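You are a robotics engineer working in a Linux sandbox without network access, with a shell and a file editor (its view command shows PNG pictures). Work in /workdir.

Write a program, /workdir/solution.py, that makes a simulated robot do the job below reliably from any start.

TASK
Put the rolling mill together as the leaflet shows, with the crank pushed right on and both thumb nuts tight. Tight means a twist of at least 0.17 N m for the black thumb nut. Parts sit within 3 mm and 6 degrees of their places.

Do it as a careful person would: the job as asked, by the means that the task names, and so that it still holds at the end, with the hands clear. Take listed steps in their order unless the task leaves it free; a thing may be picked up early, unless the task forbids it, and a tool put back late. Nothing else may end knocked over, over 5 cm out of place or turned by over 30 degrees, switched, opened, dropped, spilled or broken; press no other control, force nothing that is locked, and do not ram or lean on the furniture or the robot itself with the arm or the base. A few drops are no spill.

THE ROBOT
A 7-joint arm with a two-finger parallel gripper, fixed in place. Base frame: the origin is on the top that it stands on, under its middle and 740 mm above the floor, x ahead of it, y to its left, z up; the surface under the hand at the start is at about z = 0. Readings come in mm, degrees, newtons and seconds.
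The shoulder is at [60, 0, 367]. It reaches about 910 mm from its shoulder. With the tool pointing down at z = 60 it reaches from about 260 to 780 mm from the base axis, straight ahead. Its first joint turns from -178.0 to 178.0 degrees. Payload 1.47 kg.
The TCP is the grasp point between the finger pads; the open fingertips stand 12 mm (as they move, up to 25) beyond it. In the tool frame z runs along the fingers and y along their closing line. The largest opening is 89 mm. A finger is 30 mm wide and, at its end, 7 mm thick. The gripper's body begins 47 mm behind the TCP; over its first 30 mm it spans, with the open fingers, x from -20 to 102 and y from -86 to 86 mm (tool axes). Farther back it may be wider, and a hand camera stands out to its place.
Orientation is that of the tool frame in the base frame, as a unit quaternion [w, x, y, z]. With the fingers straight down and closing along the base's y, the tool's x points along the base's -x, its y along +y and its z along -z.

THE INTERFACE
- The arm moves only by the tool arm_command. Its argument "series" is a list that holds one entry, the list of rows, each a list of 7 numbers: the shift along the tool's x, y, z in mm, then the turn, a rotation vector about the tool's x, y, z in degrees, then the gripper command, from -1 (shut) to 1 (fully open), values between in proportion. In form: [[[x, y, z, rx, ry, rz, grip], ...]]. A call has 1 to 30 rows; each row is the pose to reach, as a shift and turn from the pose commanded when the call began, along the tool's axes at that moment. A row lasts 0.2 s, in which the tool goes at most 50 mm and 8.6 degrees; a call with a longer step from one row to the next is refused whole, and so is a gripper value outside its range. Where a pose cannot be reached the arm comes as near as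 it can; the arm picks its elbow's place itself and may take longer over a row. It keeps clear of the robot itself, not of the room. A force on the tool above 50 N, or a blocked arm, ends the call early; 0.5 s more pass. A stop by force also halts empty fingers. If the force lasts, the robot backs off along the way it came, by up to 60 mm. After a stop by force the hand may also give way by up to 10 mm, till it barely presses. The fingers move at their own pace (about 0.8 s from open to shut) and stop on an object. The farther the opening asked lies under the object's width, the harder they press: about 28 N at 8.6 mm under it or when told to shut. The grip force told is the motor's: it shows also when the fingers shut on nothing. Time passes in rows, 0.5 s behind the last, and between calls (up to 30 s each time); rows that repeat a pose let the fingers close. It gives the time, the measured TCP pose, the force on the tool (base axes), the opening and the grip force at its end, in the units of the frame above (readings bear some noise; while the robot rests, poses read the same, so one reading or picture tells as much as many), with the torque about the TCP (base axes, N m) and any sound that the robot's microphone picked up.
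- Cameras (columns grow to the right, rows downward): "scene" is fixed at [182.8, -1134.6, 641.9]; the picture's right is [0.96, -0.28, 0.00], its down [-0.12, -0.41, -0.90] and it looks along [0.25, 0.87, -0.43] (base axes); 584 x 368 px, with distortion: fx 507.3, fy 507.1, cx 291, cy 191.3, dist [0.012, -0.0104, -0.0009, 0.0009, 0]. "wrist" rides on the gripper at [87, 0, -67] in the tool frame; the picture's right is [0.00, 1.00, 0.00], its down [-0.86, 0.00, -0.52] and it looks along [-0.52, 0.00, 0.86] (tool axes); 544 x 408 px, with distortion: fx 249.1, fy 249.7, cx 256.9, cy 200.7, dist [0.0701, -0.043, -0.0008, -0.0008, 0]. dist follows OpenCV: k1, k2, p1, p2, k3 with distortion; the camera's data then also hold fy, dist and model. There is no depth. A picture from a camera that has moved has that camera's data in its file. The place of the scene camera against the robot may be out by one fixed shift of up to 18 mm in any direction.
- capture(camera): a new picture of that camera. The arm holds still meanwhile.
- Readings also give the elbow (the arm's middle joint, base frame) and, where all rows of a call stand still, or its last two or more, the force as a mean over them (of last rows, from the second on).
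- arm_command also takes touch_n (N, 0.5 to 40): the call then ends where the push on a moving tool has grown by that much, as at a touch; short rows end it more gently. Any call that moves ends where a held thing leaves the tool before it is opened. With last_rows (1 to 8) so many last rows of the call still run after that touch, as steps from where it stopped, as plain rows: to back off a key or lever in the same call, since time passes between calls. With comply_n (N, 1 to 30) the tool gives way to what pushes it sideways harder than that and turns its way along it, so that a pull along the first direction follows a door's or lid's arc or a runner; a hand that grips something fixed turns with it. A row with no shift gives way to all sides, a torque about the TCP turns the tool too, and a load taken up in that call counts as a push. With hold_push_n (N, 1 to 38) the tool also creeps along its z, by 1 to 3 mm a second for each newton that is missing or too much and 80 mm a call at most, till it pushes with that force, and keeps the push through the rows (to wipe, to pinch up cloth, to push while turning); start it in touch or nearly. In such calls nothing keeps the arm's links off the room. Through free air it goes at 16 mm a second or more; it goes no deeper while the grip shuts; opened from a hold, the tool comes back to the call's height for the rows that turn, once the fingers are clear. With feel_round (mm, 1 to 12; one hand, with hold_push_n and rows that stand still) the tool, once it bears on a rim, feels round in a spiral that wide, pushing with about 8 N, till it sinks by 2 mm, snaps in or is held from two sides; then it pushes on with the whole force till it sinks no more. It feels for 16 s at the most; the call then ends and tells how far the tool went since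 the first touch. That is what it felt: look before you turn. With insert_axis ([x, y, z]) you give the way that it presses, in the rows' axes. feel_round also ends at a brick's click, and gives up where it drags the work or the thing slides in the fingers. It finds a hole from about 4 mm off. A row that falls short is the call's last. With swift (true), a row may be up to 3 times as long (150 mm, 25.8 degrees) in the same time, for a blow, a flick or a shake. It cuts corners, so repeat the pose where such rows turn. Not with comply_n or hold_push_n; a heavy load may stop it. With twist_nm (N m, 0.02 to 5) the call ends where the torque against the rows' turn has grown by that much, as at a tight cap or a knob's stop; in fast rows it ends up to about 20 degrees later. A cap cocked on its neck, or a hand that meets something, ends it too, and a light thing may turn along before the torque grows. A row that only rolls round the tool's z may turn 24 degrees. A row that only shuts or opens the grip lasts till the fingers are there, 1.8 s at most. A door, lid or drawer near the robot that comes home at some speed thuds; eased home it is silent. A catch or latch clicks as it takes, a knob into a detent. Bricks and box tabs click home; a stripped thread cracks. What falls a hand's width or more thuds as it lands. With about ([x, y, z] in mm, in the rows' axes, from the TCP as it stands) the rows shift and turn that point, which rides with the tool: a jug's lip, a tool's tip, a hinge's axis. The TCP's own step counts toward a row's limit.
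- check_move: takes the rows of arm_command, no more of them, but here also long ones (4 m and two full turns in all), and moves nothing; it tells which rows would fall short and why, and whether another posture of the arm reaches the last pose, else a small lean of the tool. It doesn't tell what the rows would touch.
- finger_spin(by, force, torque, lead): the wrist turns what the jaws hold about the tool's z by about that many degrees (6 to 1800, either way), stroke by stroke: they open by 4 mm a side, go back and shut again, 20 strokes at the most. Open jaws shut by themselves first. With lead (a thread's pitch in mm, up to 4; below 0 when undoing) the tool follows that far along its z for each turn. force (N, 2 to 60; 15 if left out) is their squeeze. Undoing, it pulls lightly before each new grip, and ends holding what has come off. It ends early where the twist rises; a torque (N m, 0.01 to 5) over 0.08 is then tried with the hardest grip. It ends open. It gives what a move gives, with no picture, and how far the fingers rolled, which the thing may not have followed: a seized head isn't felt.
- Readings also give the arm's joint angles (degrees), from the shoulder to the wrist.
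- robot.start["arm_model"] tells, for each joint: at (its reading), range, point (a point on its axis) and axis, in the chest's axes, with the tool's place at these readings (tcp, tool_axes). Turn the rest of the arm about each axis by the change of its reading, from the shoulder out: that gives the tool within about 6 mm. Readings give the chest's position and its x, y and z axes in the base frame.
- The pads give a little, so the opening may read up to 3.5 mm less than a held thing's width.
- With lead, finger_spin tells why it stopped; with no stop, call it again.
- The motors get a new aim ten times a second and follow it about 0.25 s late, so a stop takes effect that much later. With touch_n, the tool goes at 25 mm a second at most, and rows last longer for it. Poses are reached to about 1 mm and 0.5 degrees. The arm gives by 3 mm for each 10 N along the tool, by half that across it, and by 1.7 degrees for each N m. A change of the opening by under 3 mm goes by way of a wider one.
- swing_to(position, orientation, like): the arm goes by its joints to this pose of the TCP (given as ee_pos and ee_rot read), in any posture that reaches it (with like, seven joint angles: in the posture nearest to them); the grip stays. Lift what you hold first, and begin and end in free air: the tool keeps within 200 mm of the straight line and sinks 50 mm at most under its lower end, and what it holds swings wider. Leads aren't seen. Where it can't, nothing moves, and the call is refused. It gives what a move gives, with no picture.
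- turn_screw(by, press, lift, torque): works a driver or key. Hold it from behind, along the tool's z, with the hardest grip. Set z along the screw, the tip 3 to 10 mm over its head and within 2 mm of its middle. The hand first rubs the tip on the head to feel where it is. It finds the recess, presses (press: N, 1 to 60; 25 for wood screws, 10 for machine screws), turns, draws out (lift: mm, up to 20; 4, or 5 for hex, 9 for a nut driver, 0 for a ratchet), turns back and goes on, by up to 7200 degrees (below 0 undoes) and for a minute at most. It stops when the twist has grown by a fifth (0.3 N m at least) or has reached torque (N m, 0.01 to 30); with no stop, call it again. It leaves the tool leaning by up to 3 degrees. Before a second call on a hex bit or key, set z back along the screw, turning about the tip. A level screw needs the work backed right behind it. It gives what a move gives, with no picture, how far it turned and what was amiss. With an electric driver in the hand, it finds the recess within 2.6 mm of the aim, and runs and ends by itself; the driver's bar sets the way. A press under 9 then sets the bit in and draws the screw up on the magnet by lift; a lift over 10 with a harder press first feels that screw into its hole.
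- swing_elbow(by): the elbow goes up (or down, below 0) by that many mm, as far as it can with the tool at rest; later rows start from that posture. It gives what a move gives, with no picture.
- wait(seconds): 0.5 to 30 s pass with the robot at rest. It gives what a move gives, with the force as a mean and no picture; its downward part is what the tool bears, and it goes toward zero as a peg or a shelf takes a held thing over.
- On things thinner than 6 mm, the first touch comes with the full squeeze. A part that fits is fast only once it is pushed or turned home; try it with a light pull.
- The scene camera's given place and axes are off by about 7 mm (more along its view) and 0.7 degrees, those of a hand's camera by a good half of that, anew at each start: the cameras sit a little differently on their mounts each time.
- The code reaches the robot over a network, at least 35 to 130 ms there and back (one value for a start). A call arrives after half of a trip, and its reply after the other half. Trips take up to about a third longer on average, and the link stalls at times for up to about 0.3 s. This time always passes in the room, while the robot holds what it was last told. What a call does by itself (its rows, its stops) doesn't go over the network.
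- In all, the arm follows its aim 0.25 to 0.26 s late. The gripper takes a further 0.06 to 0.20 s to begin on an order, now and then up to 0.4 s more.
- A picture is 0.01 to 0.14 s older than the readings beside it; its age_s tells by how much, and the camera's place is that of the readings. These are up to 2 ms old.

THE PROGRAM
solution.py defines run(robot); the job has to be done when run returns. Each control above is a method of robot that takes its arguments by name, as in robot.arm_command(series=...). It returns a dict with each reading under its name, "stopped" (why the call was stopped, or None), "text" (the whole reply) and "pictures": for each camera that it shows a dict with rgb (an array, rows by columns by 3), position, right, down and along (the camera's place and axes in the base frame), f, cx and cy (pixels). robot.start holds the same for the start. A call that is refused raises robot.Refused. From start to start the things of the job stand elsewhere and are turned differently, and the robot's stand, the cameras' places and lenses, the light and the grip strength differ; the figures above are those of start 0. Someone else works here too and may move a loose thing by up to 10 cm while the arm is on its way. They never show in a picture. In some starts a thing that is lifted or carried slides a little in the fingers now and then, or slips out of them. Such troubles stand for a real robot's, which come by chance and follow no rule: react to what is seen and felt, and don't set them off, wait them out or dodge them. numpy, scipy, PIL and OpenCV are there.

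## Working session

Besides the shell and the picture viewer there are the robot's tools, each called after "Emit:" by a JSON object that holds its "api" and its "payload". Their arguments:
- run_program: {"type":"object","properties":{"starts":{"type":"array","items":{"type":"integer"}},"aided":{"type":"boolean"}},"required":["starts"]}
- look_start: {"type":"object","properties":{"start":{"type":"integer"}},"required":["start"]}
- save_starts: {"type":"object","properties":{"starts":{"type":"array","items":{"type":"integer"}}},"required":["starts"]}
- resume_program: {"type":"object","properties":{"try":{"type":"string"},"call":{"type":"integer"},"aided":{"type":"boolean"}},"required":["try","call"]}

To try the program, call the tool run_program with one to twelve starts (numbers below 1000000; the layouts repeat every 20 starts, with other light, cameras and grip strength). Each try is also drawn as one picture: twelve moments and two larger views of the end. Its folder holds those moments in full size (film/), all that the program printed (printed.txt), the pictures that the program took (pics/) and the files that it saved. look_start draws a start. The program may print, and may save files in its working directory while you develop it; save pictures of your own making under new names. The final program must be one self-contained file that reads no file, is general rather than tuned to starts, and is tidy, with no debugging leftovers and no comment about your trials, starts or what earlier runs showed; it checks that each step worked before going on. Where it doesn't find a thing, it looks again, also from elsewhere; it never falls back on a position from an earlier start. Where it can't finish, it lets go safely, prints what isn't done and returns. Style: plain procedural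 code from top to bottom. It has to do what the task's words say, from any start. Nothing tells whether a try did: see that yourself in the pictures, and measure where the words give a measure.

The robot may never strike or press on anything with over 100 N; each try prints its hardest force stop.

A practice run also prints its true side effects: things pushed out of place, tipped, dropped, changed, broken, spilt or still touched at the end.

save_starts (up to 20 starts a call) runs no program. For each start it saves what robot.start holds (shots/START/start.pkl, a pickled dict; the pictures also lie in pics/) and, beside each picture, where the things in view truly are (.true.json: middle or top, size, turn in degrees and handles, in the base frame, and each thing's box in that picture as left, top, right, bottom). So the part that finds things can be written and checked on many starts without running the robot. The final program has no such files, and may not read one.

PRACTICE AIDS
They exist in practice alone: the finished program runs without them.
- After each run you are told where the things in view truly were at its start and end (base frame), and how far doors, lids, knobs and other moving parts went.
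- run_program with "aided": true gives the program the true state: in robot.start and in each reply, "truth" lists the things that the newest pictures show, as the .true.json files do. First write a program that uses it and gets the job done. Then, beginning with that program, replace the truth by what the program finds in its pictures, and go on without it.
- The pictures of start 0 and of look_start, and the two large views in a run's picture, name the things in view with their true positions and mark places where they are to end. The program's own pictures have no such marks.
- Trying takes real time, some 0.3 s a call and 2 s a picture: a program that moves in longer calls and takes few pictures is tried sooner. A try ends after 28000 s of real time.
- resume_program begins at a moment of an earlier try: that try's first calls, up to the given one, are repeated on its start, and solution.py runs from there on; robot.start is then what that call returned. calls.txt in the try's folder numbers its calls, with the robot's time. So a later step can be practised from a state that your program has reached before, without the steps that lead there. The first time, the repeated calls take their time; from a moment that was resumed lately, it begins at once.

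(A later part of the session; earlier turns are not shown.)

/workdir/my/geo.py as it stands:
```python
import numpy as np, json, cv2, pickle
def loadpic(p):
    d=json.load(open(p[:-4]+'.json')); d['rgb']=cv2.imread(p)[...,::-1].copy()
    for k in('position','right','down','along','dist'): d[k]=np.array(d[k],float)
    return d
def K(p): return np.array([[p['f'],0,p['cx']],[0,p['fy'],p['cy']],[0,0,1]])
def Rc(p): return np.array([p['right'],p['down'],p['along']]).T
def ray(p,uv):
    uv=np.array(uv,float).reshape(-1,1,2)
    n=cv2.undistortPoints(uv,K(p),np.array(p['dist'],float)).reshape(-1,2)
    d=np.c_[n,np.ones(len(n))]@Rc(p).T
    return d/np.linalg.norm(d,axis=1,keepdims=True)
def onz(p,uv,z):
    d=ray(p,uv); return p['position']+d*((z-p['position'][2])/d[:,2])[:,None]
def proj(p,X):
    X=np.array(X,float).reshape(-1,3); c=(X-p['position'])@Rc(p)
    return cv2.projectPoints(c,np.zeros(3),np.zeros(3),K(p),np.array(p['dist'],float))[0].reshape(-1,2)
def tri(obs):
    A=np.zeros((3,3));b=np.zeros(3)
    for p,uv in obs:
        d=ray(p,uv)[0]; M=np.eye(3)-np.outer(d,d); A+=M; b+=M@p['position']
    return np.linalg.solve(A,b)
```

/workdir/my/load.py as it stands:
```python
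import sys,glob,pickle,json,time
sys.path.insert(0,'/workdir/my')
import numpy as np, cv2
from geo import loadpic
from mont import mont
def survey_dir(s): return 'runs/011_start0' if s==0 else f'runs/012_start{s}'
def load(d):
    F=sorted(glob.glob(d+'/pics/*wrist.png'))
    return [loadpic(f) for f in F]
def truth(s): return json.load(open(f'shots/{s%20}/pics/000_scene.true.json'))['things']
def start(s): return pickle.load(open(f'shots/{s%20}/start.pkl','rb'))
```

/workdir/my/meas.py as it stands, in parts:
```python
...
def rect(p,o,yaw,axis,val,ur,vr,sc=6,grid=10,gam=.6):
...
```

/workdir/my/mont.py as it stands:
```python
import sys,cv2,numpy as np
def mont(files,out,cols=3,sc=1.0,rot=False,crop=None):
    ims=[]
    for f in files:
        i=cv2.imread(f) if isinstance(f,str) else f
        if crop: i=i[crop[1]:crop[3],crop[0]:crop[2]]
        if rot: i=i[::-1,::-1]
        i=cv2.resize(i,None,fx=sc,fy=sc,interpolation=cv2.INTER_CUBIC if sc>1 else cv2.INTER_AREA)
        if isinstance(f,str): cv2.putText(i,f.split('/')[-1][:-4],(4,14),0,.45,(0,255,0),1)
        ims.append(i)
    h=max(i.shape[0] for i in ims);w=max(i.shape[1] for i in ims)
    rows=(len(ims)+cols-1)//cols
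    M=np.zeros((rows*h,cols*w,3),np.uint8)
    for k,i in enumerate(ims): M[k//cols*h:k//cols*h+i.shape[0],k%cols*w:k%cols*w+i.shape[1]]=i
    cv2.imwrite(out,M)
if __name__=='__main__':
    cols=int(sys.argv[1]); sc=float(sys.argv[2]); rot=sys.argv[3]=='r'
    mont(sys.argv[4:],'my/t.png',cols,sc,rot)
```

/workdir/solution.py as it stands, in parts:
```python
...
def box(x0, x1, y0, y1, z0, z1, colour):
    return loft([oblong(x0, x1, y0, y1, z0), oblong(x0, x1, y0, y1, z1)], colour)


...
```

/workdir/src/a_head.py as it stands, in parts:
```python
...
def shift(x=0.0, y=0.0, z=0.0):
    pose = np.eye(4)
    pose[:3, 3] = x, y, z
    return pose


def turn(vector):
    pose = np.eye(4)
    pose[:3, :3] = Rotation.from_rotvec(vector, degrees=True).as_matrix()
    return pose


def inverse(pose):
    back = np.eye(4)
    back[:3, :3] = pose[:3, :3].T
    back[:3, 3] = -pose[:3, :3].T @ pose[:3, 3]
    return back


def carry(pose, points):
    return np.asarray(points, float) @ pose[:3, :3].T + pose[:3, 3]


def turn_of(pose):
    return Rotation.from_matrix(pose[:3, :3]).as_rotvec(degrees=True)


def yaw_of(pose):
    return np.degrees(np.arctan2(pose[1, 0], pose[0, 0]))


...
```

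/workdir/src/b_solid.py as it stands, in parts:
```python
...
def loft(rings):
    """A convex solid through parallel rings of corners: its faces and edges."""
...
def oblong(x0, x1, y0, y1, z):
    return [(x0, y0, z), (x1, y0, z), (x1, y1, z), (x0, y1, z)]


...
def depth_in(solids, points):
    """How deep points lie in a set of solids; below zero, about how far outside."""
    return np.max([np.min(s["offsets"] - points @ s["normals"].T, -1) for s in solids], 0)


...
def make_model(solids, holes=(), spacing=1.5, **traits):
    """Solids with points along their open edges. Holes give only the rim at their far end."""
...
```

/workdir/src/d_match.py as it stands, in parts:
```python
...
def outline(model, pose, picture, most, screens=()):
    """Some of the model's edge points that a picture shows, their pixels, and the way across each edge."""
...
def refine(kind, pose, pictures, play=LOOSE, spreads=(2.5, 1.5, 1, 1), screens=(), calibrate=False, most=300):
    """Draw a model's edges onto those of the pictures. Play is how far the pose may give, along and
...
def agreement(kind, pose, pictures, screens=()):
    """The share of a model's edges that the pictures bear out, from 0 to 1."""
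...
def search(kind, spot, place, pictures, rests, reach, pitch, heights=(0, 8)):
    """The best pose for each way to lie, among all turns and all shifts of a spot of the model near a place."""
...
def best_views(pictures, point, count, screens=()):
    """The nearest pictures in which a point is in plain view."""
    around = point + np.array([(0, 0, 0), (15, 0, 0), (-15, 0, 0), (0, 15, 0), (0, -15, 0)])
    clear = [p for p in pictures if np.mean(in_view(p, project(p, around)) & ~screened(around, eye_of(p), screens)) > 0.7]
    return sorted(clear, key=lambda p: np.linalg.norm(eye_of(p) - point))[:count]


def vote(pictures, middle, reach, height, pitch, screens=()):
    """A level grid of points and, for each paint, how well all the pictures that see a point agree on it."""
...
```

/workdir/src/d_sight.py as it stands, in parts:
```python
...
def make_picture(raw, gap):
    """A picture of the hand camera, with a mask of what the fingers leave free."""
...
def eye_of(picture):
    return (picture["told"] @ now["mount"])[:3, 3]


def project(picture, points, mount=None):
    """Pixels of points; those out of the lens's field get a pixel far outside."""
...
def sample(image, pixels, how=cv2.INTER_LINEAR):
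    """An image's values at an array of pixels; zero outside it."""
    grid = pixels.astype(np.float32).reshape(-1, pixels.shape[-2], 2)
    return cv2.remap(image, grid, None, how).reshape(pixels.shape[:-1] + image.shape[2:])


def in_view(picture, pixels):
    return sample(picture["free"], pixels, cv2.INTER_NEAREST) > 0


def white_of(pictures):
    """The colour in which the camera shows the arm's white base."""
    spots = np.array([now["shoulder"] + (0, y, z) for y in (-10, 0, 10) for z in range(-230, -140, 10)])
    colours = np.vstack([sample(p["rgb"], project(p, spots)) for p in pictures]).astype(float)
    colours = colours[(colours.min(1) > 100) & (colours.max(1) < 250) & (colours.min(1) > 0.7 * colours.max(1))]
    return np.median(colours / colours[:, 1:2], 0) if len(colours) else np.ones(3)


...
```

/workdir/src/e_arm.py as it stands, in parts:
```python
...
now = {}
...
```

View /workdir/my/t.png

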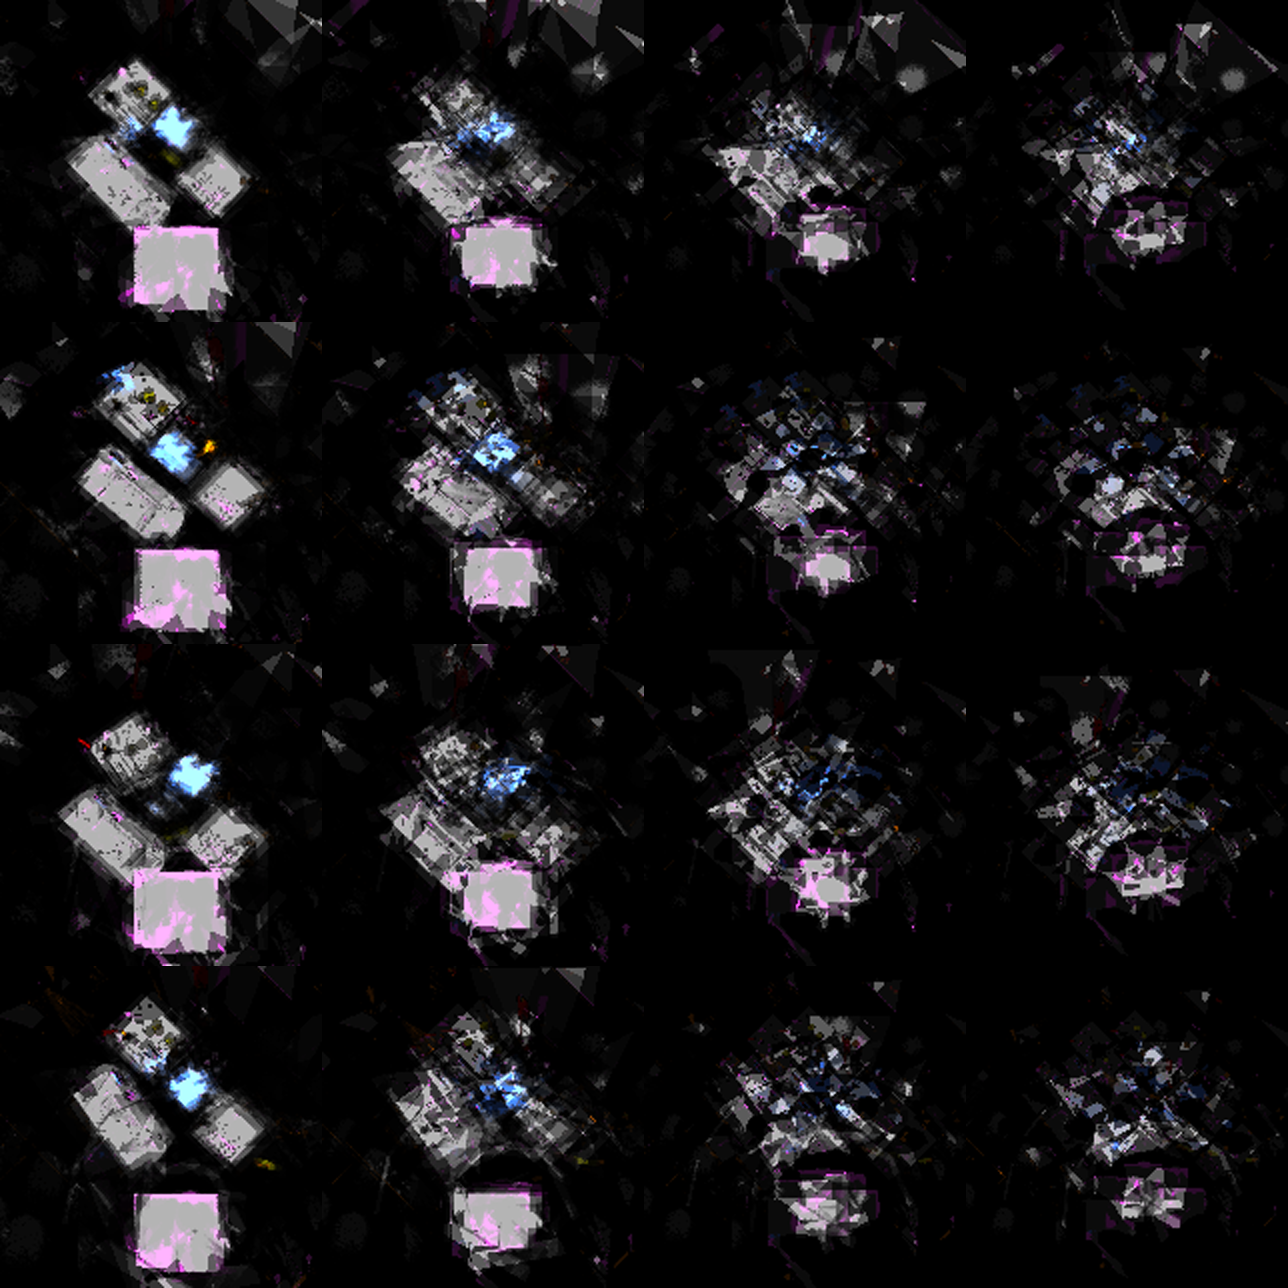

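```bash
cd /workdir && cat > my/dev.py <<'E'
exec(open('my/load.py').read())
for f in('a_head','b_solid','c_parts','d_sight','d_match'): exec(open(f'src/{f}.py').read())
now['shoulder']=np.array([60,0,367.])
def overlay(kind,T,p,sc=3,pad=12,gam=.7,screens=()):
    pts,uv,_,_=outline(MODELS[kind],T,p,400,screens)
    if len(uv)==0: return np.zeros((9,9,3),np.uint8)
    a=np.maximum(uv.min(0)-pad,0).astype(int); b=(uv.max(0)+pad).astype(int)
    im=p['rgb'][a[1]:b[1],a[0]:b[0],::-1]
    if sc>20: sc=sc/max(im.shape)
    im=cv2.resize(((im/255.)**gam*255).astype(np.uint8),None,fx=sc,fy=sc,interpolation=cv2.INTER_CUBIC)
    for q in (uv-a+.5)*sc-.5: cv2.circle(im,(int(round(q[0])),int(round(q[1]))),1,(0,255,0),-1)
    return im
E
cat > my/v4.py <<'E'
exec(open('my/dev.py').read())
ims=[]
for s in range(10):
    now['mount']=np.eye(4)
    P=[make_picture(p,88.8) for p in load(survey_dir(s))]; now['white']=white_of(P)
    t=time.time()
    g,v=vote(P,(400,100),640,70,8); b=ndimage.uniform_filter(v[...,1]**2,11); c=g[np.unravel_index(b.argmax(),b.shape)]
    V=best_views(P,c,4)
    sc,T=search('frame',np.array([0,0,70.]),c,V,MODELS['frame']['rests'],24,4,(0,))[0]
    T=refine('frame',T,best_views(P,c,8),ON_TABLE,(4,2.5,1.5,1),calibrate=True)
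    tr=[x for x in truth(s) if 'frame' in x['name']][0]
    print(s,round(sc,2),round(agreement('frame',T,V),2),(carry(T,[-14.6,0,74])-tr['centre']).round(1),round(yaw_of(T)-tr['yaw'],1),now['mount'][:3,3].round(1),turn_of(now['mount']).round(2),round(time.time()-t,1))
    g,v=vote(P,(400,100),640,20,8); pl=v[...,0]*(depth_in([box(-160,160,-150,240,-9,99)],g)<0)
    best=[]
    u,w=np.meshgrid(np.arange(-35,36)*8,np.arange(-35,36)*8,indexing='ij')
    for yaw in range(0,180,3):
        a,b_=abs(u*np.cos(np.radians(yaw))+w*np.sin(np.radians(yaw))),abs(-u*np.sin(np.radians(yaw))+w*np.cos(np.radians(yaw)))
        ins=(a<208)&(b_<95); ring=(a<238)&(b_<125)&~ins
        r=cv2.filter2D(pl,-1,ins/ins.sum()-.5*ring/ring.sum(),borderType=cv2.BORDER_CONSTANT); best.append((r.max(),yaw,g[np.unravel_index(r.argmax(),r.shape)]))
    sc,yaw,c=max(best,key=lambda b:b[0]); res=[]
    for y in(yaw,yaw+180):
        T=shift(c[0],c[1])@turn(Z*y)@shift(y=-95); T0=T
        T=refine('leaflet',T,P,ON_TABLE,(10,7,4,2,1.5)); res.append((agreement('leaflet',T,P),T,T0))
    a,T,T0=max(res,key=lambda r:r[0]); print('  leaf',round(sc,2),[round(r[0],2) for r in res],T[:2,3].round(),round(yaw_of(T),1),(inverse(T0)@T)[:2,3].round(),round(time.time()-t,1))
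    if s in(0,3,7): 
        ims+=[overlay('leaflet',T,P[i],420) for i in(3,4,7)]
        loc=np.stack(np.meshgrid(np.arange(-260,260,1.3),np.arange(260,-60,-1.3),[4.]),-1)[:,:,0]
        ims.append(sample(P[5]['rgb'],project(P[5],carry(T,loc)))[...,::-1].copy())
mont(ims,'my/t.png',4)
E
python3 my/v4.py
```

```text
0 0.28 0.75 [0.  0.9 0. ] 0.1 [2.3 6.8 6.5] [ 0.34 -0.09 -0.11] 0.9
  leaf 0.71 [np.float64(0.64), np.float64(0.15)] [375. 186.] 43.3 [-13.   4.] 1.1
1 0.25 0.73 [-0.5  1.4  0. ] 0.3 [2.  2.4 3.7] [-0.3   0.77 -0.25] 0.7
  leaf 0.75 [np.float64(0.51), np.float64(0.28)] [350. 249.] 40.5 [-16.  -2.] 0.9
2 0.36 0.77 [-0.5 -0.6  0. ] 0.0 [ 2.6  0.8 -2.4] [-0.1  -0.39 -0.08] 0.8
  leaf 0.74 [np.float64(0.58), np.float64(0.33)] [421. 178.] 44.6 [-4. -6.] 1.0
3 0.34 0.77 [1.  1.1 0. ] 0.5 [-2.5  3.   0.5] [ 0.12 -0.45  0.03] 0.6
  leaf 0.76 [np.float64(0.66), np.float64(0.33)] [417. 155.] 50.2 [1. 3.] 0.8
4 0.27 0.71 [-1.   1.3  0. ] -0.1 [ 1.8  0.  10.1] [ 0.35  0.22 -0.31] 0.6
  leaf 0.71 [np.float64(0.51), np.float64(0.29)] [361. 170.] 48.0 [-6.  3.] 0.8
5 0.28 0.75 [-0.1 -0.8  0. ] -0.6 [-1.   4.  -2.3] [ 0.24 -0.16  0.05] 0.6
  leaf 0.68 [np.float64(0.39), np.float64(0.25)] [365. 251.] 47.4 [-2.  0.] 0.8
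6 0.27 0.74 [ 1.5 -0.6  0. ] -0.3 [ 1.7 -2.7  3.4] [ 0.22 -0.17 -0.16] 0.5
  leaf 0.72 [np.float64(0.53), np.float64(0.28)] [359. 223.] 45.4 [-15.   2.] 0.7
7 0.33 0.71 [0.1 0.1 0. ] -0.2 [ 0.7  1.9 -8.8] [-0.01 -0.12 -0.05] 0.6
  leaf 0.74 [np.float64(0.57), np.float64(0.3)] [500. 175.] 35.7 [ 3. -3.] 0.8
8 0.32 0.53 [ 3.5  1.1 -0. ] -0.4 [-0.2  2.5 -1.2] [-0.11 -0.72  0.25] 0.6
  leaf 0.69 [np.float64(0.55), np.float64(0.29)] [349. 229.] 47.9 [-12.   2.] 0.8
9 0.3 0.68 [0.2 0.4 0. ] -0.2 [4.2 2.3 1.4] [0.04 0.33 0.11] 0.5
  leaf 0.74 [np.float64(0.53), np.float64(0.24)] [360. 162.] 44.4 [-12.   3.] 0.7
```

View /workdir/my/t.png

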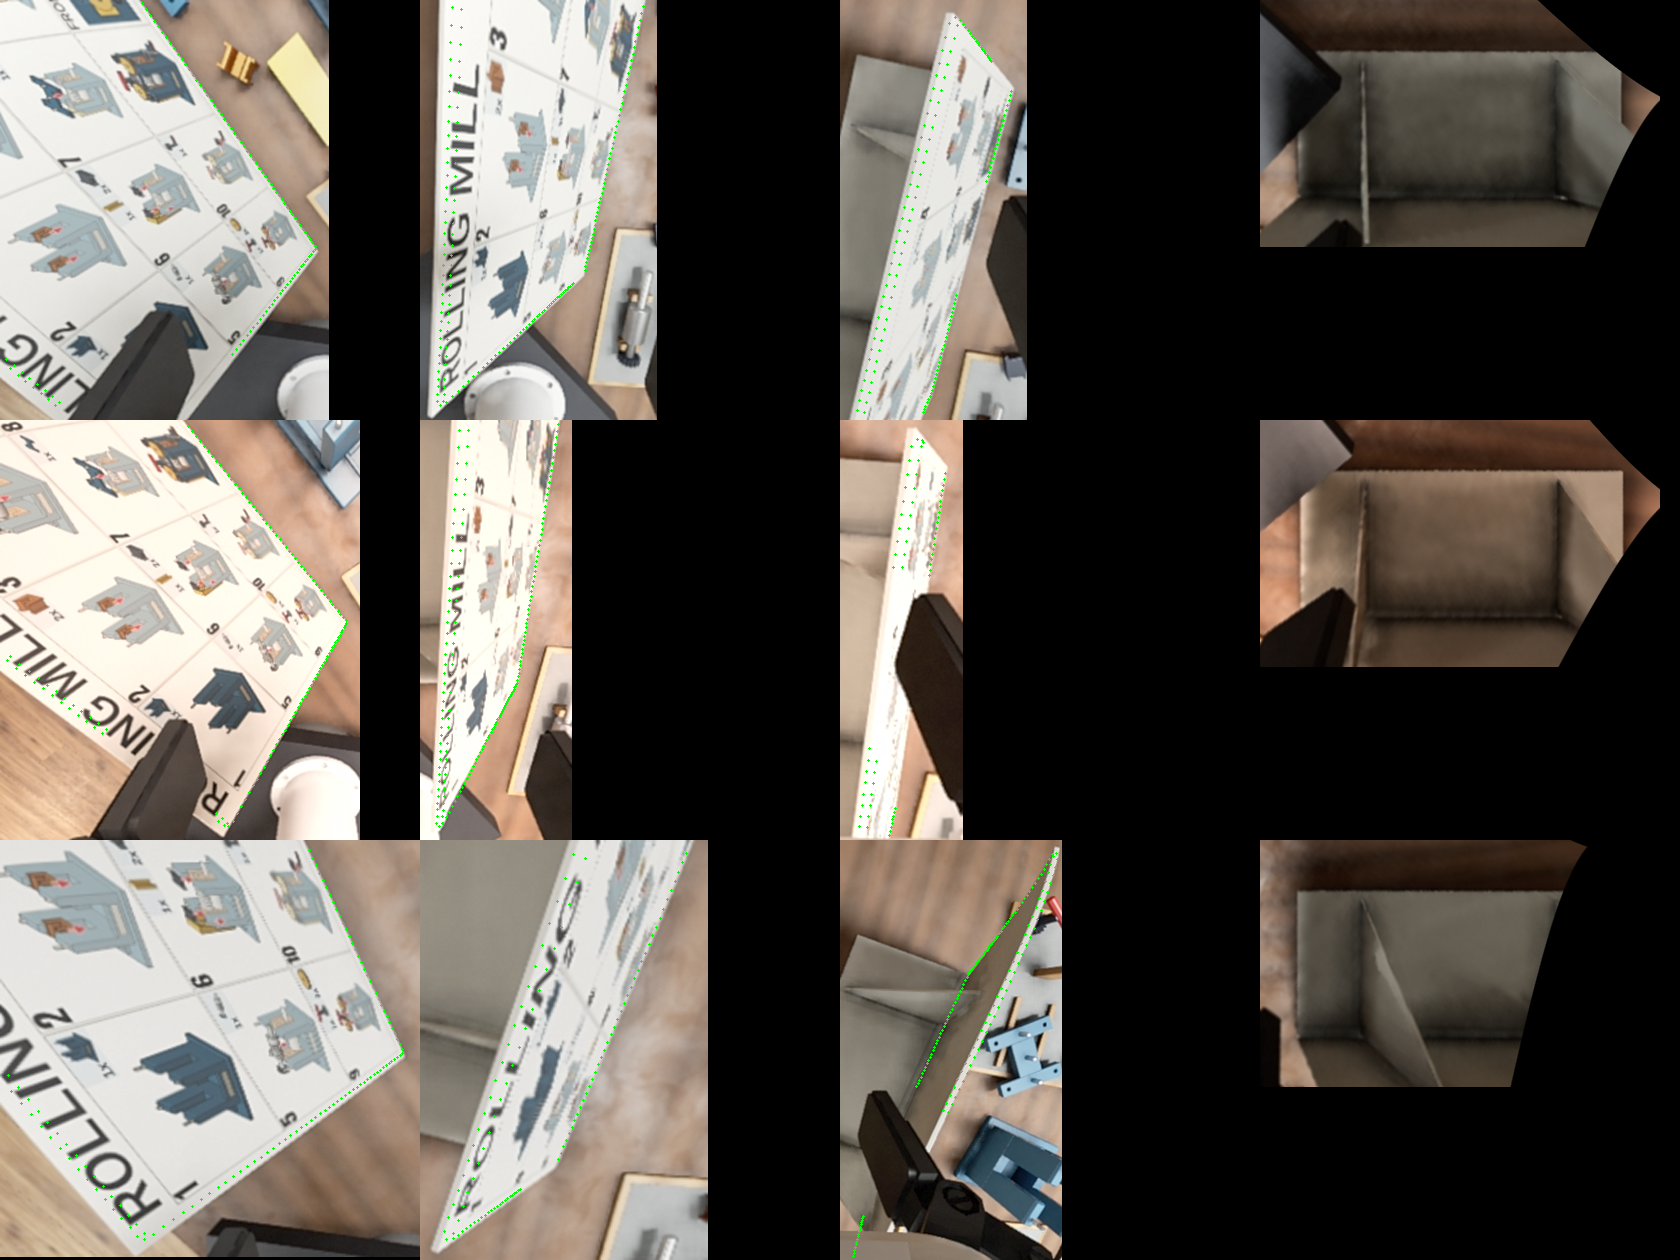

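```bash
cd /workdir && cat >> my/dev.py <<'E'
def calibrated(s):
    now['mount']=np.eye(4)
    P=[make_picture(p,88.8) for p in load(survey_dir(s))]; now['white']=white_of(P)
    tr=[x for x in truth(s) if 'frame' in x['name']][0]
    T=shift(*tr['centre'][:2])@turn(Z*tr['yaw'])@shift(14.6)
    refine('frame',T,best_views(P,np.array(tr['centre']),8),np.array([.1,.1,0,0,0,1.]),(4,3,2.5,1.5,1),calibrate=True)
    return P
def ortho(P,T,xr,yr,z,sc,n=3,grid=20):
    loc=np.stack(np.meshgrid(np.arange(xr[0],xr[1],1/sc),np.arange(yr[1],yr[0],-1/sc),[z*1.]),-1)[:,:,0]; W=carry(T,loc)
    acc=0;cnt=0
    for p in P:
        uv=project(p,W); w=in_view(p,uv)*(300/np.linalg.norm(W-eye_of(p),axis=2))**n
        acc=acc+sample(p['rgb'],uv,cv2.INTER_CUBIC)*w[...,None];cnt=cnt+w
    im=(acc/(cnt[...,None]+1e-12))[...,::-1].astype(np.uint8); g=im.copy()
    for u in range(int(np.ceil(xr[0]/grid))*grid,xr[1],grid):
        x=int((u-xr[0])*sc); cv2.line(g,(x,0),(x,9999),(0,255,0),1); [cv2.putText(i,str(u),(x+1,10),0,.33,(255,255,255),1) for i in(im,g)]
    for v in range(int(np.ceil(yr[0]/grid))*grid,yr[1],grid):
        y=int((yr[1]-v)*sc); cv2.line(g,(0,y),(9999,y),(0,255,0),1); [cv2.putText(i,str(v),(1,y-1),0,.33,(255,255,255),1) for i in(im,g)]
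    return cv2.addWeighted(im,.75,g,.25,0)
E
cat > my/v5.py <<'E'
exec(open('my/dev.py').read())
ims=[]
for s in (2,4,5):
    P=calibrated(s); t=truth(s)
    r=[x for x in t if 'long' in x['name']][0]; T=shift(*r['centre'][:2])@turn(Z*r['yaw'])@shift(-8)
    ims.append(ortho(P,T,(-140,140),(-270,70),8,2,12))
for s in (3,8,5):
    P=calibrated(s); t=truth(s)
    g=[np.array(x['centre']) for x in t if 'brass' in x['name']]; d=g[1]-g[0]; T=shift(*(g[0]+g[1])[:2]/2)@turn(Z*np.degrees(np.arctan2(d[1],d[0])))
    ims.append(ortho(P,T,(-110,180),(-110,200),8,2,12))
mont(ims,'my/t.png',3)
for s in(0,3,7):
  P=calibrated(s); T0={0:(375,186,43.3),3:(417,155,50.2),7:(500,175,35.7)}[s]
  for y,z in((148.5,261),(150,264),(152,267),(150,268),(154,262),(155,266)):
    MODELS['leaflet']=make_model([loft([oblong(-210,210,0,4,4),oblong(-210,210,y,y+4,z)])],spacing=6)
    T=refine('leaflet',shift(*T0[:2])@turn(Z*T0[2]),P,ON_TABLE,(3,2,1.5)); print((y,z),round(agreement('leaflet',T,P),2),end=' ')
  print()
E
python3 my/v5.py
```

```text
(148.5, 261) 0.71 (150, 264) 0.68 (152, 267) 0.68 (150, 268) 0.74 (154, 262) 0.57 (155, 266) 0.59 
(148.5, 261) 0.68 (150, 264) 0.68 (152, 267) 0.71 (150, 268) 0.74 (154, 262) 0.59 (155, 266) 0.61 
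(148.5, 261) 0.6 (150, 264) 0.61 (152, 267) 0.62 (150, 268) 0.69 (154, 262) 0.53 (155, 266) 0.52 
```

View /workdir/my/t.png

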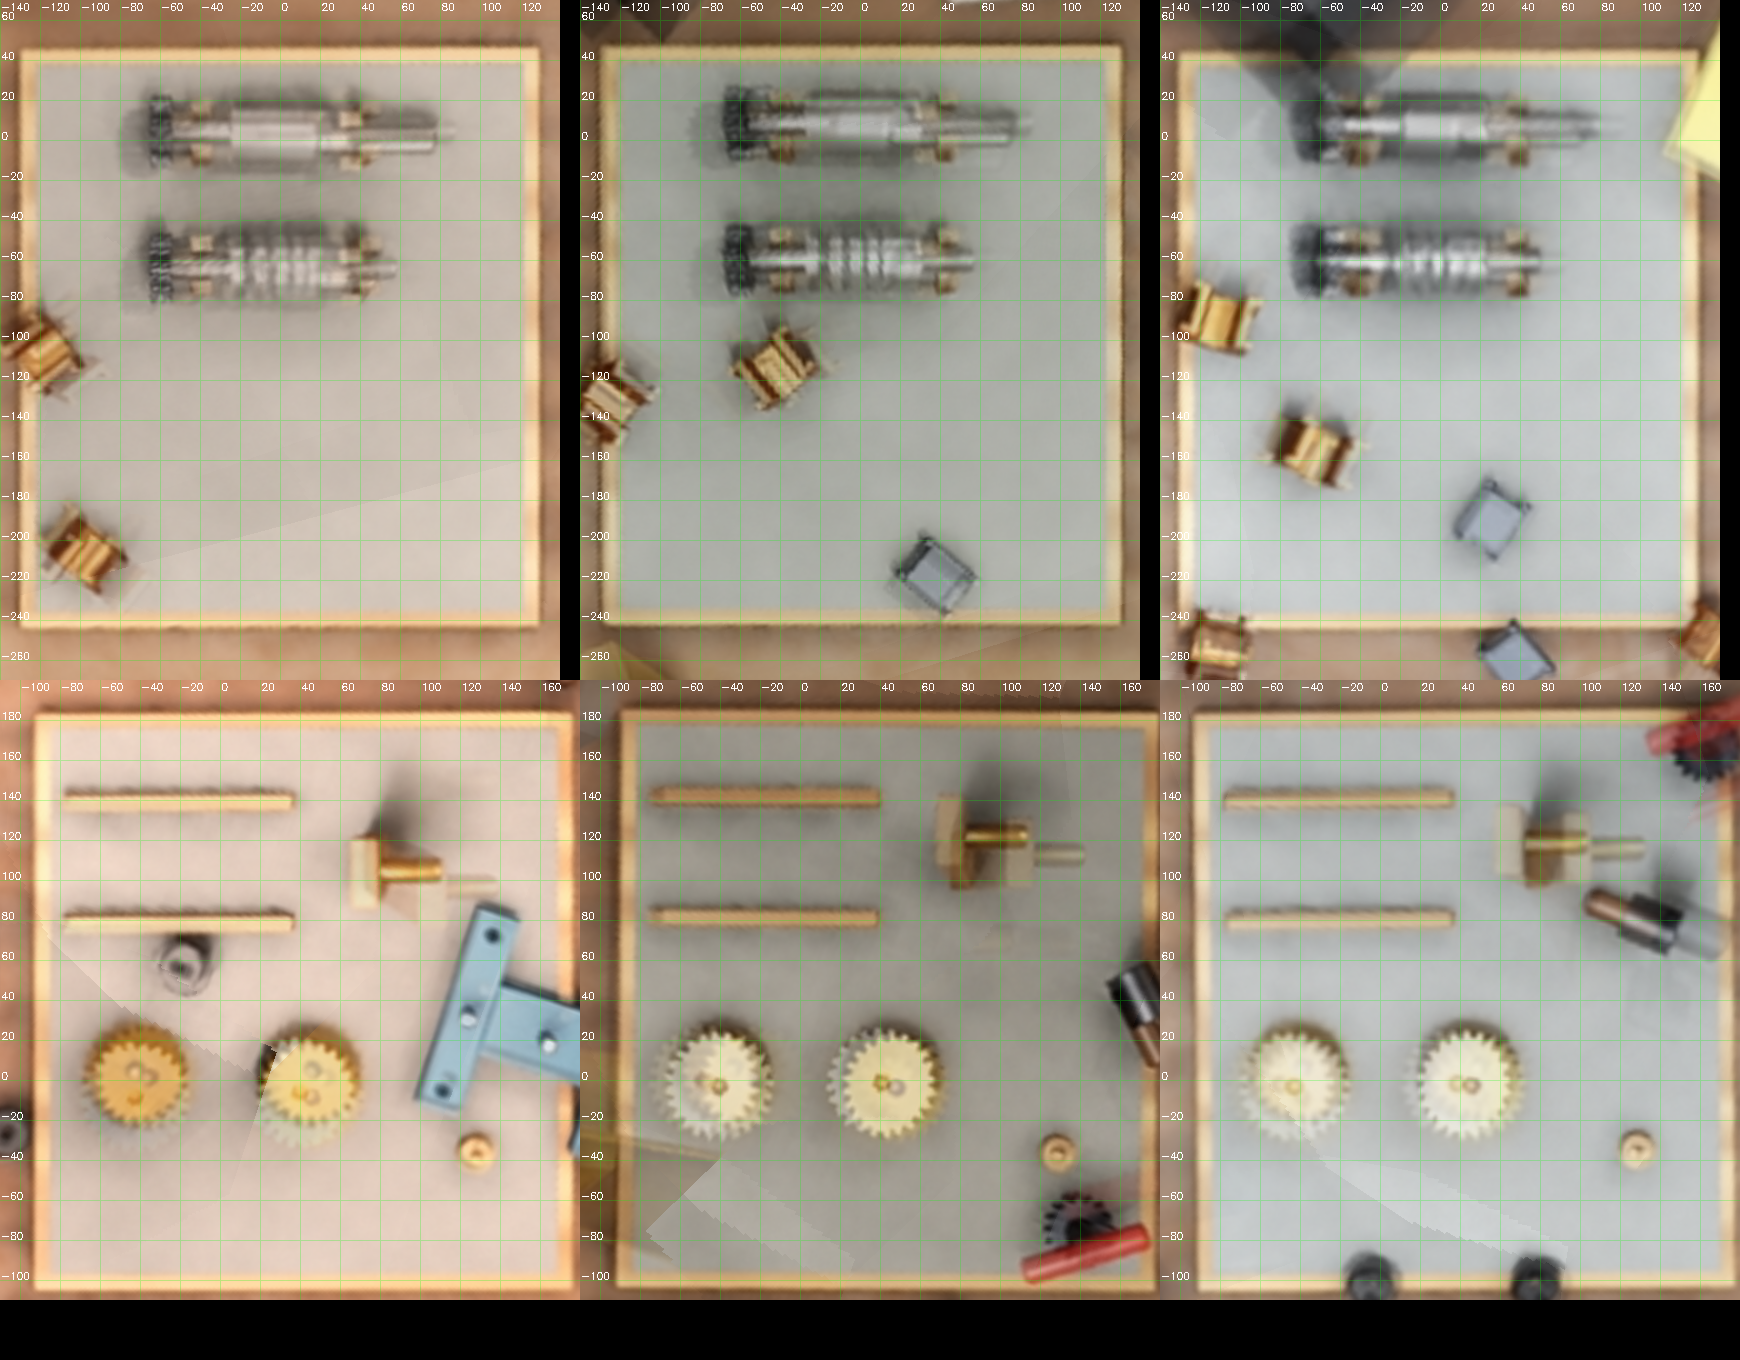

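```bash
cd /workdir && cat > my/v5.py <<'E'
exec(open('my/dev.py').read())
import meas
o=np.array([356,-168,28])
mont([meas.rect(meas.P[24],o,45,'z',0,(-75,90),(-25,90),sc=6,grid=10),meas.rect(meas.P[21],o,45,'y',0,(-75,90),(-30,25),sc=6,grid=10),meas.rect(meas.P[23],o,45,'x',-45,(-25,90),(-30,25),sc=6,grid=10),meas.rect(meas.P[25],o,45,'x',45,(-25,90),(-30,25),sc=6,grid=10)],'my/t.png',2)
E
python3 my/v5.py
```

```text
(no output)
```

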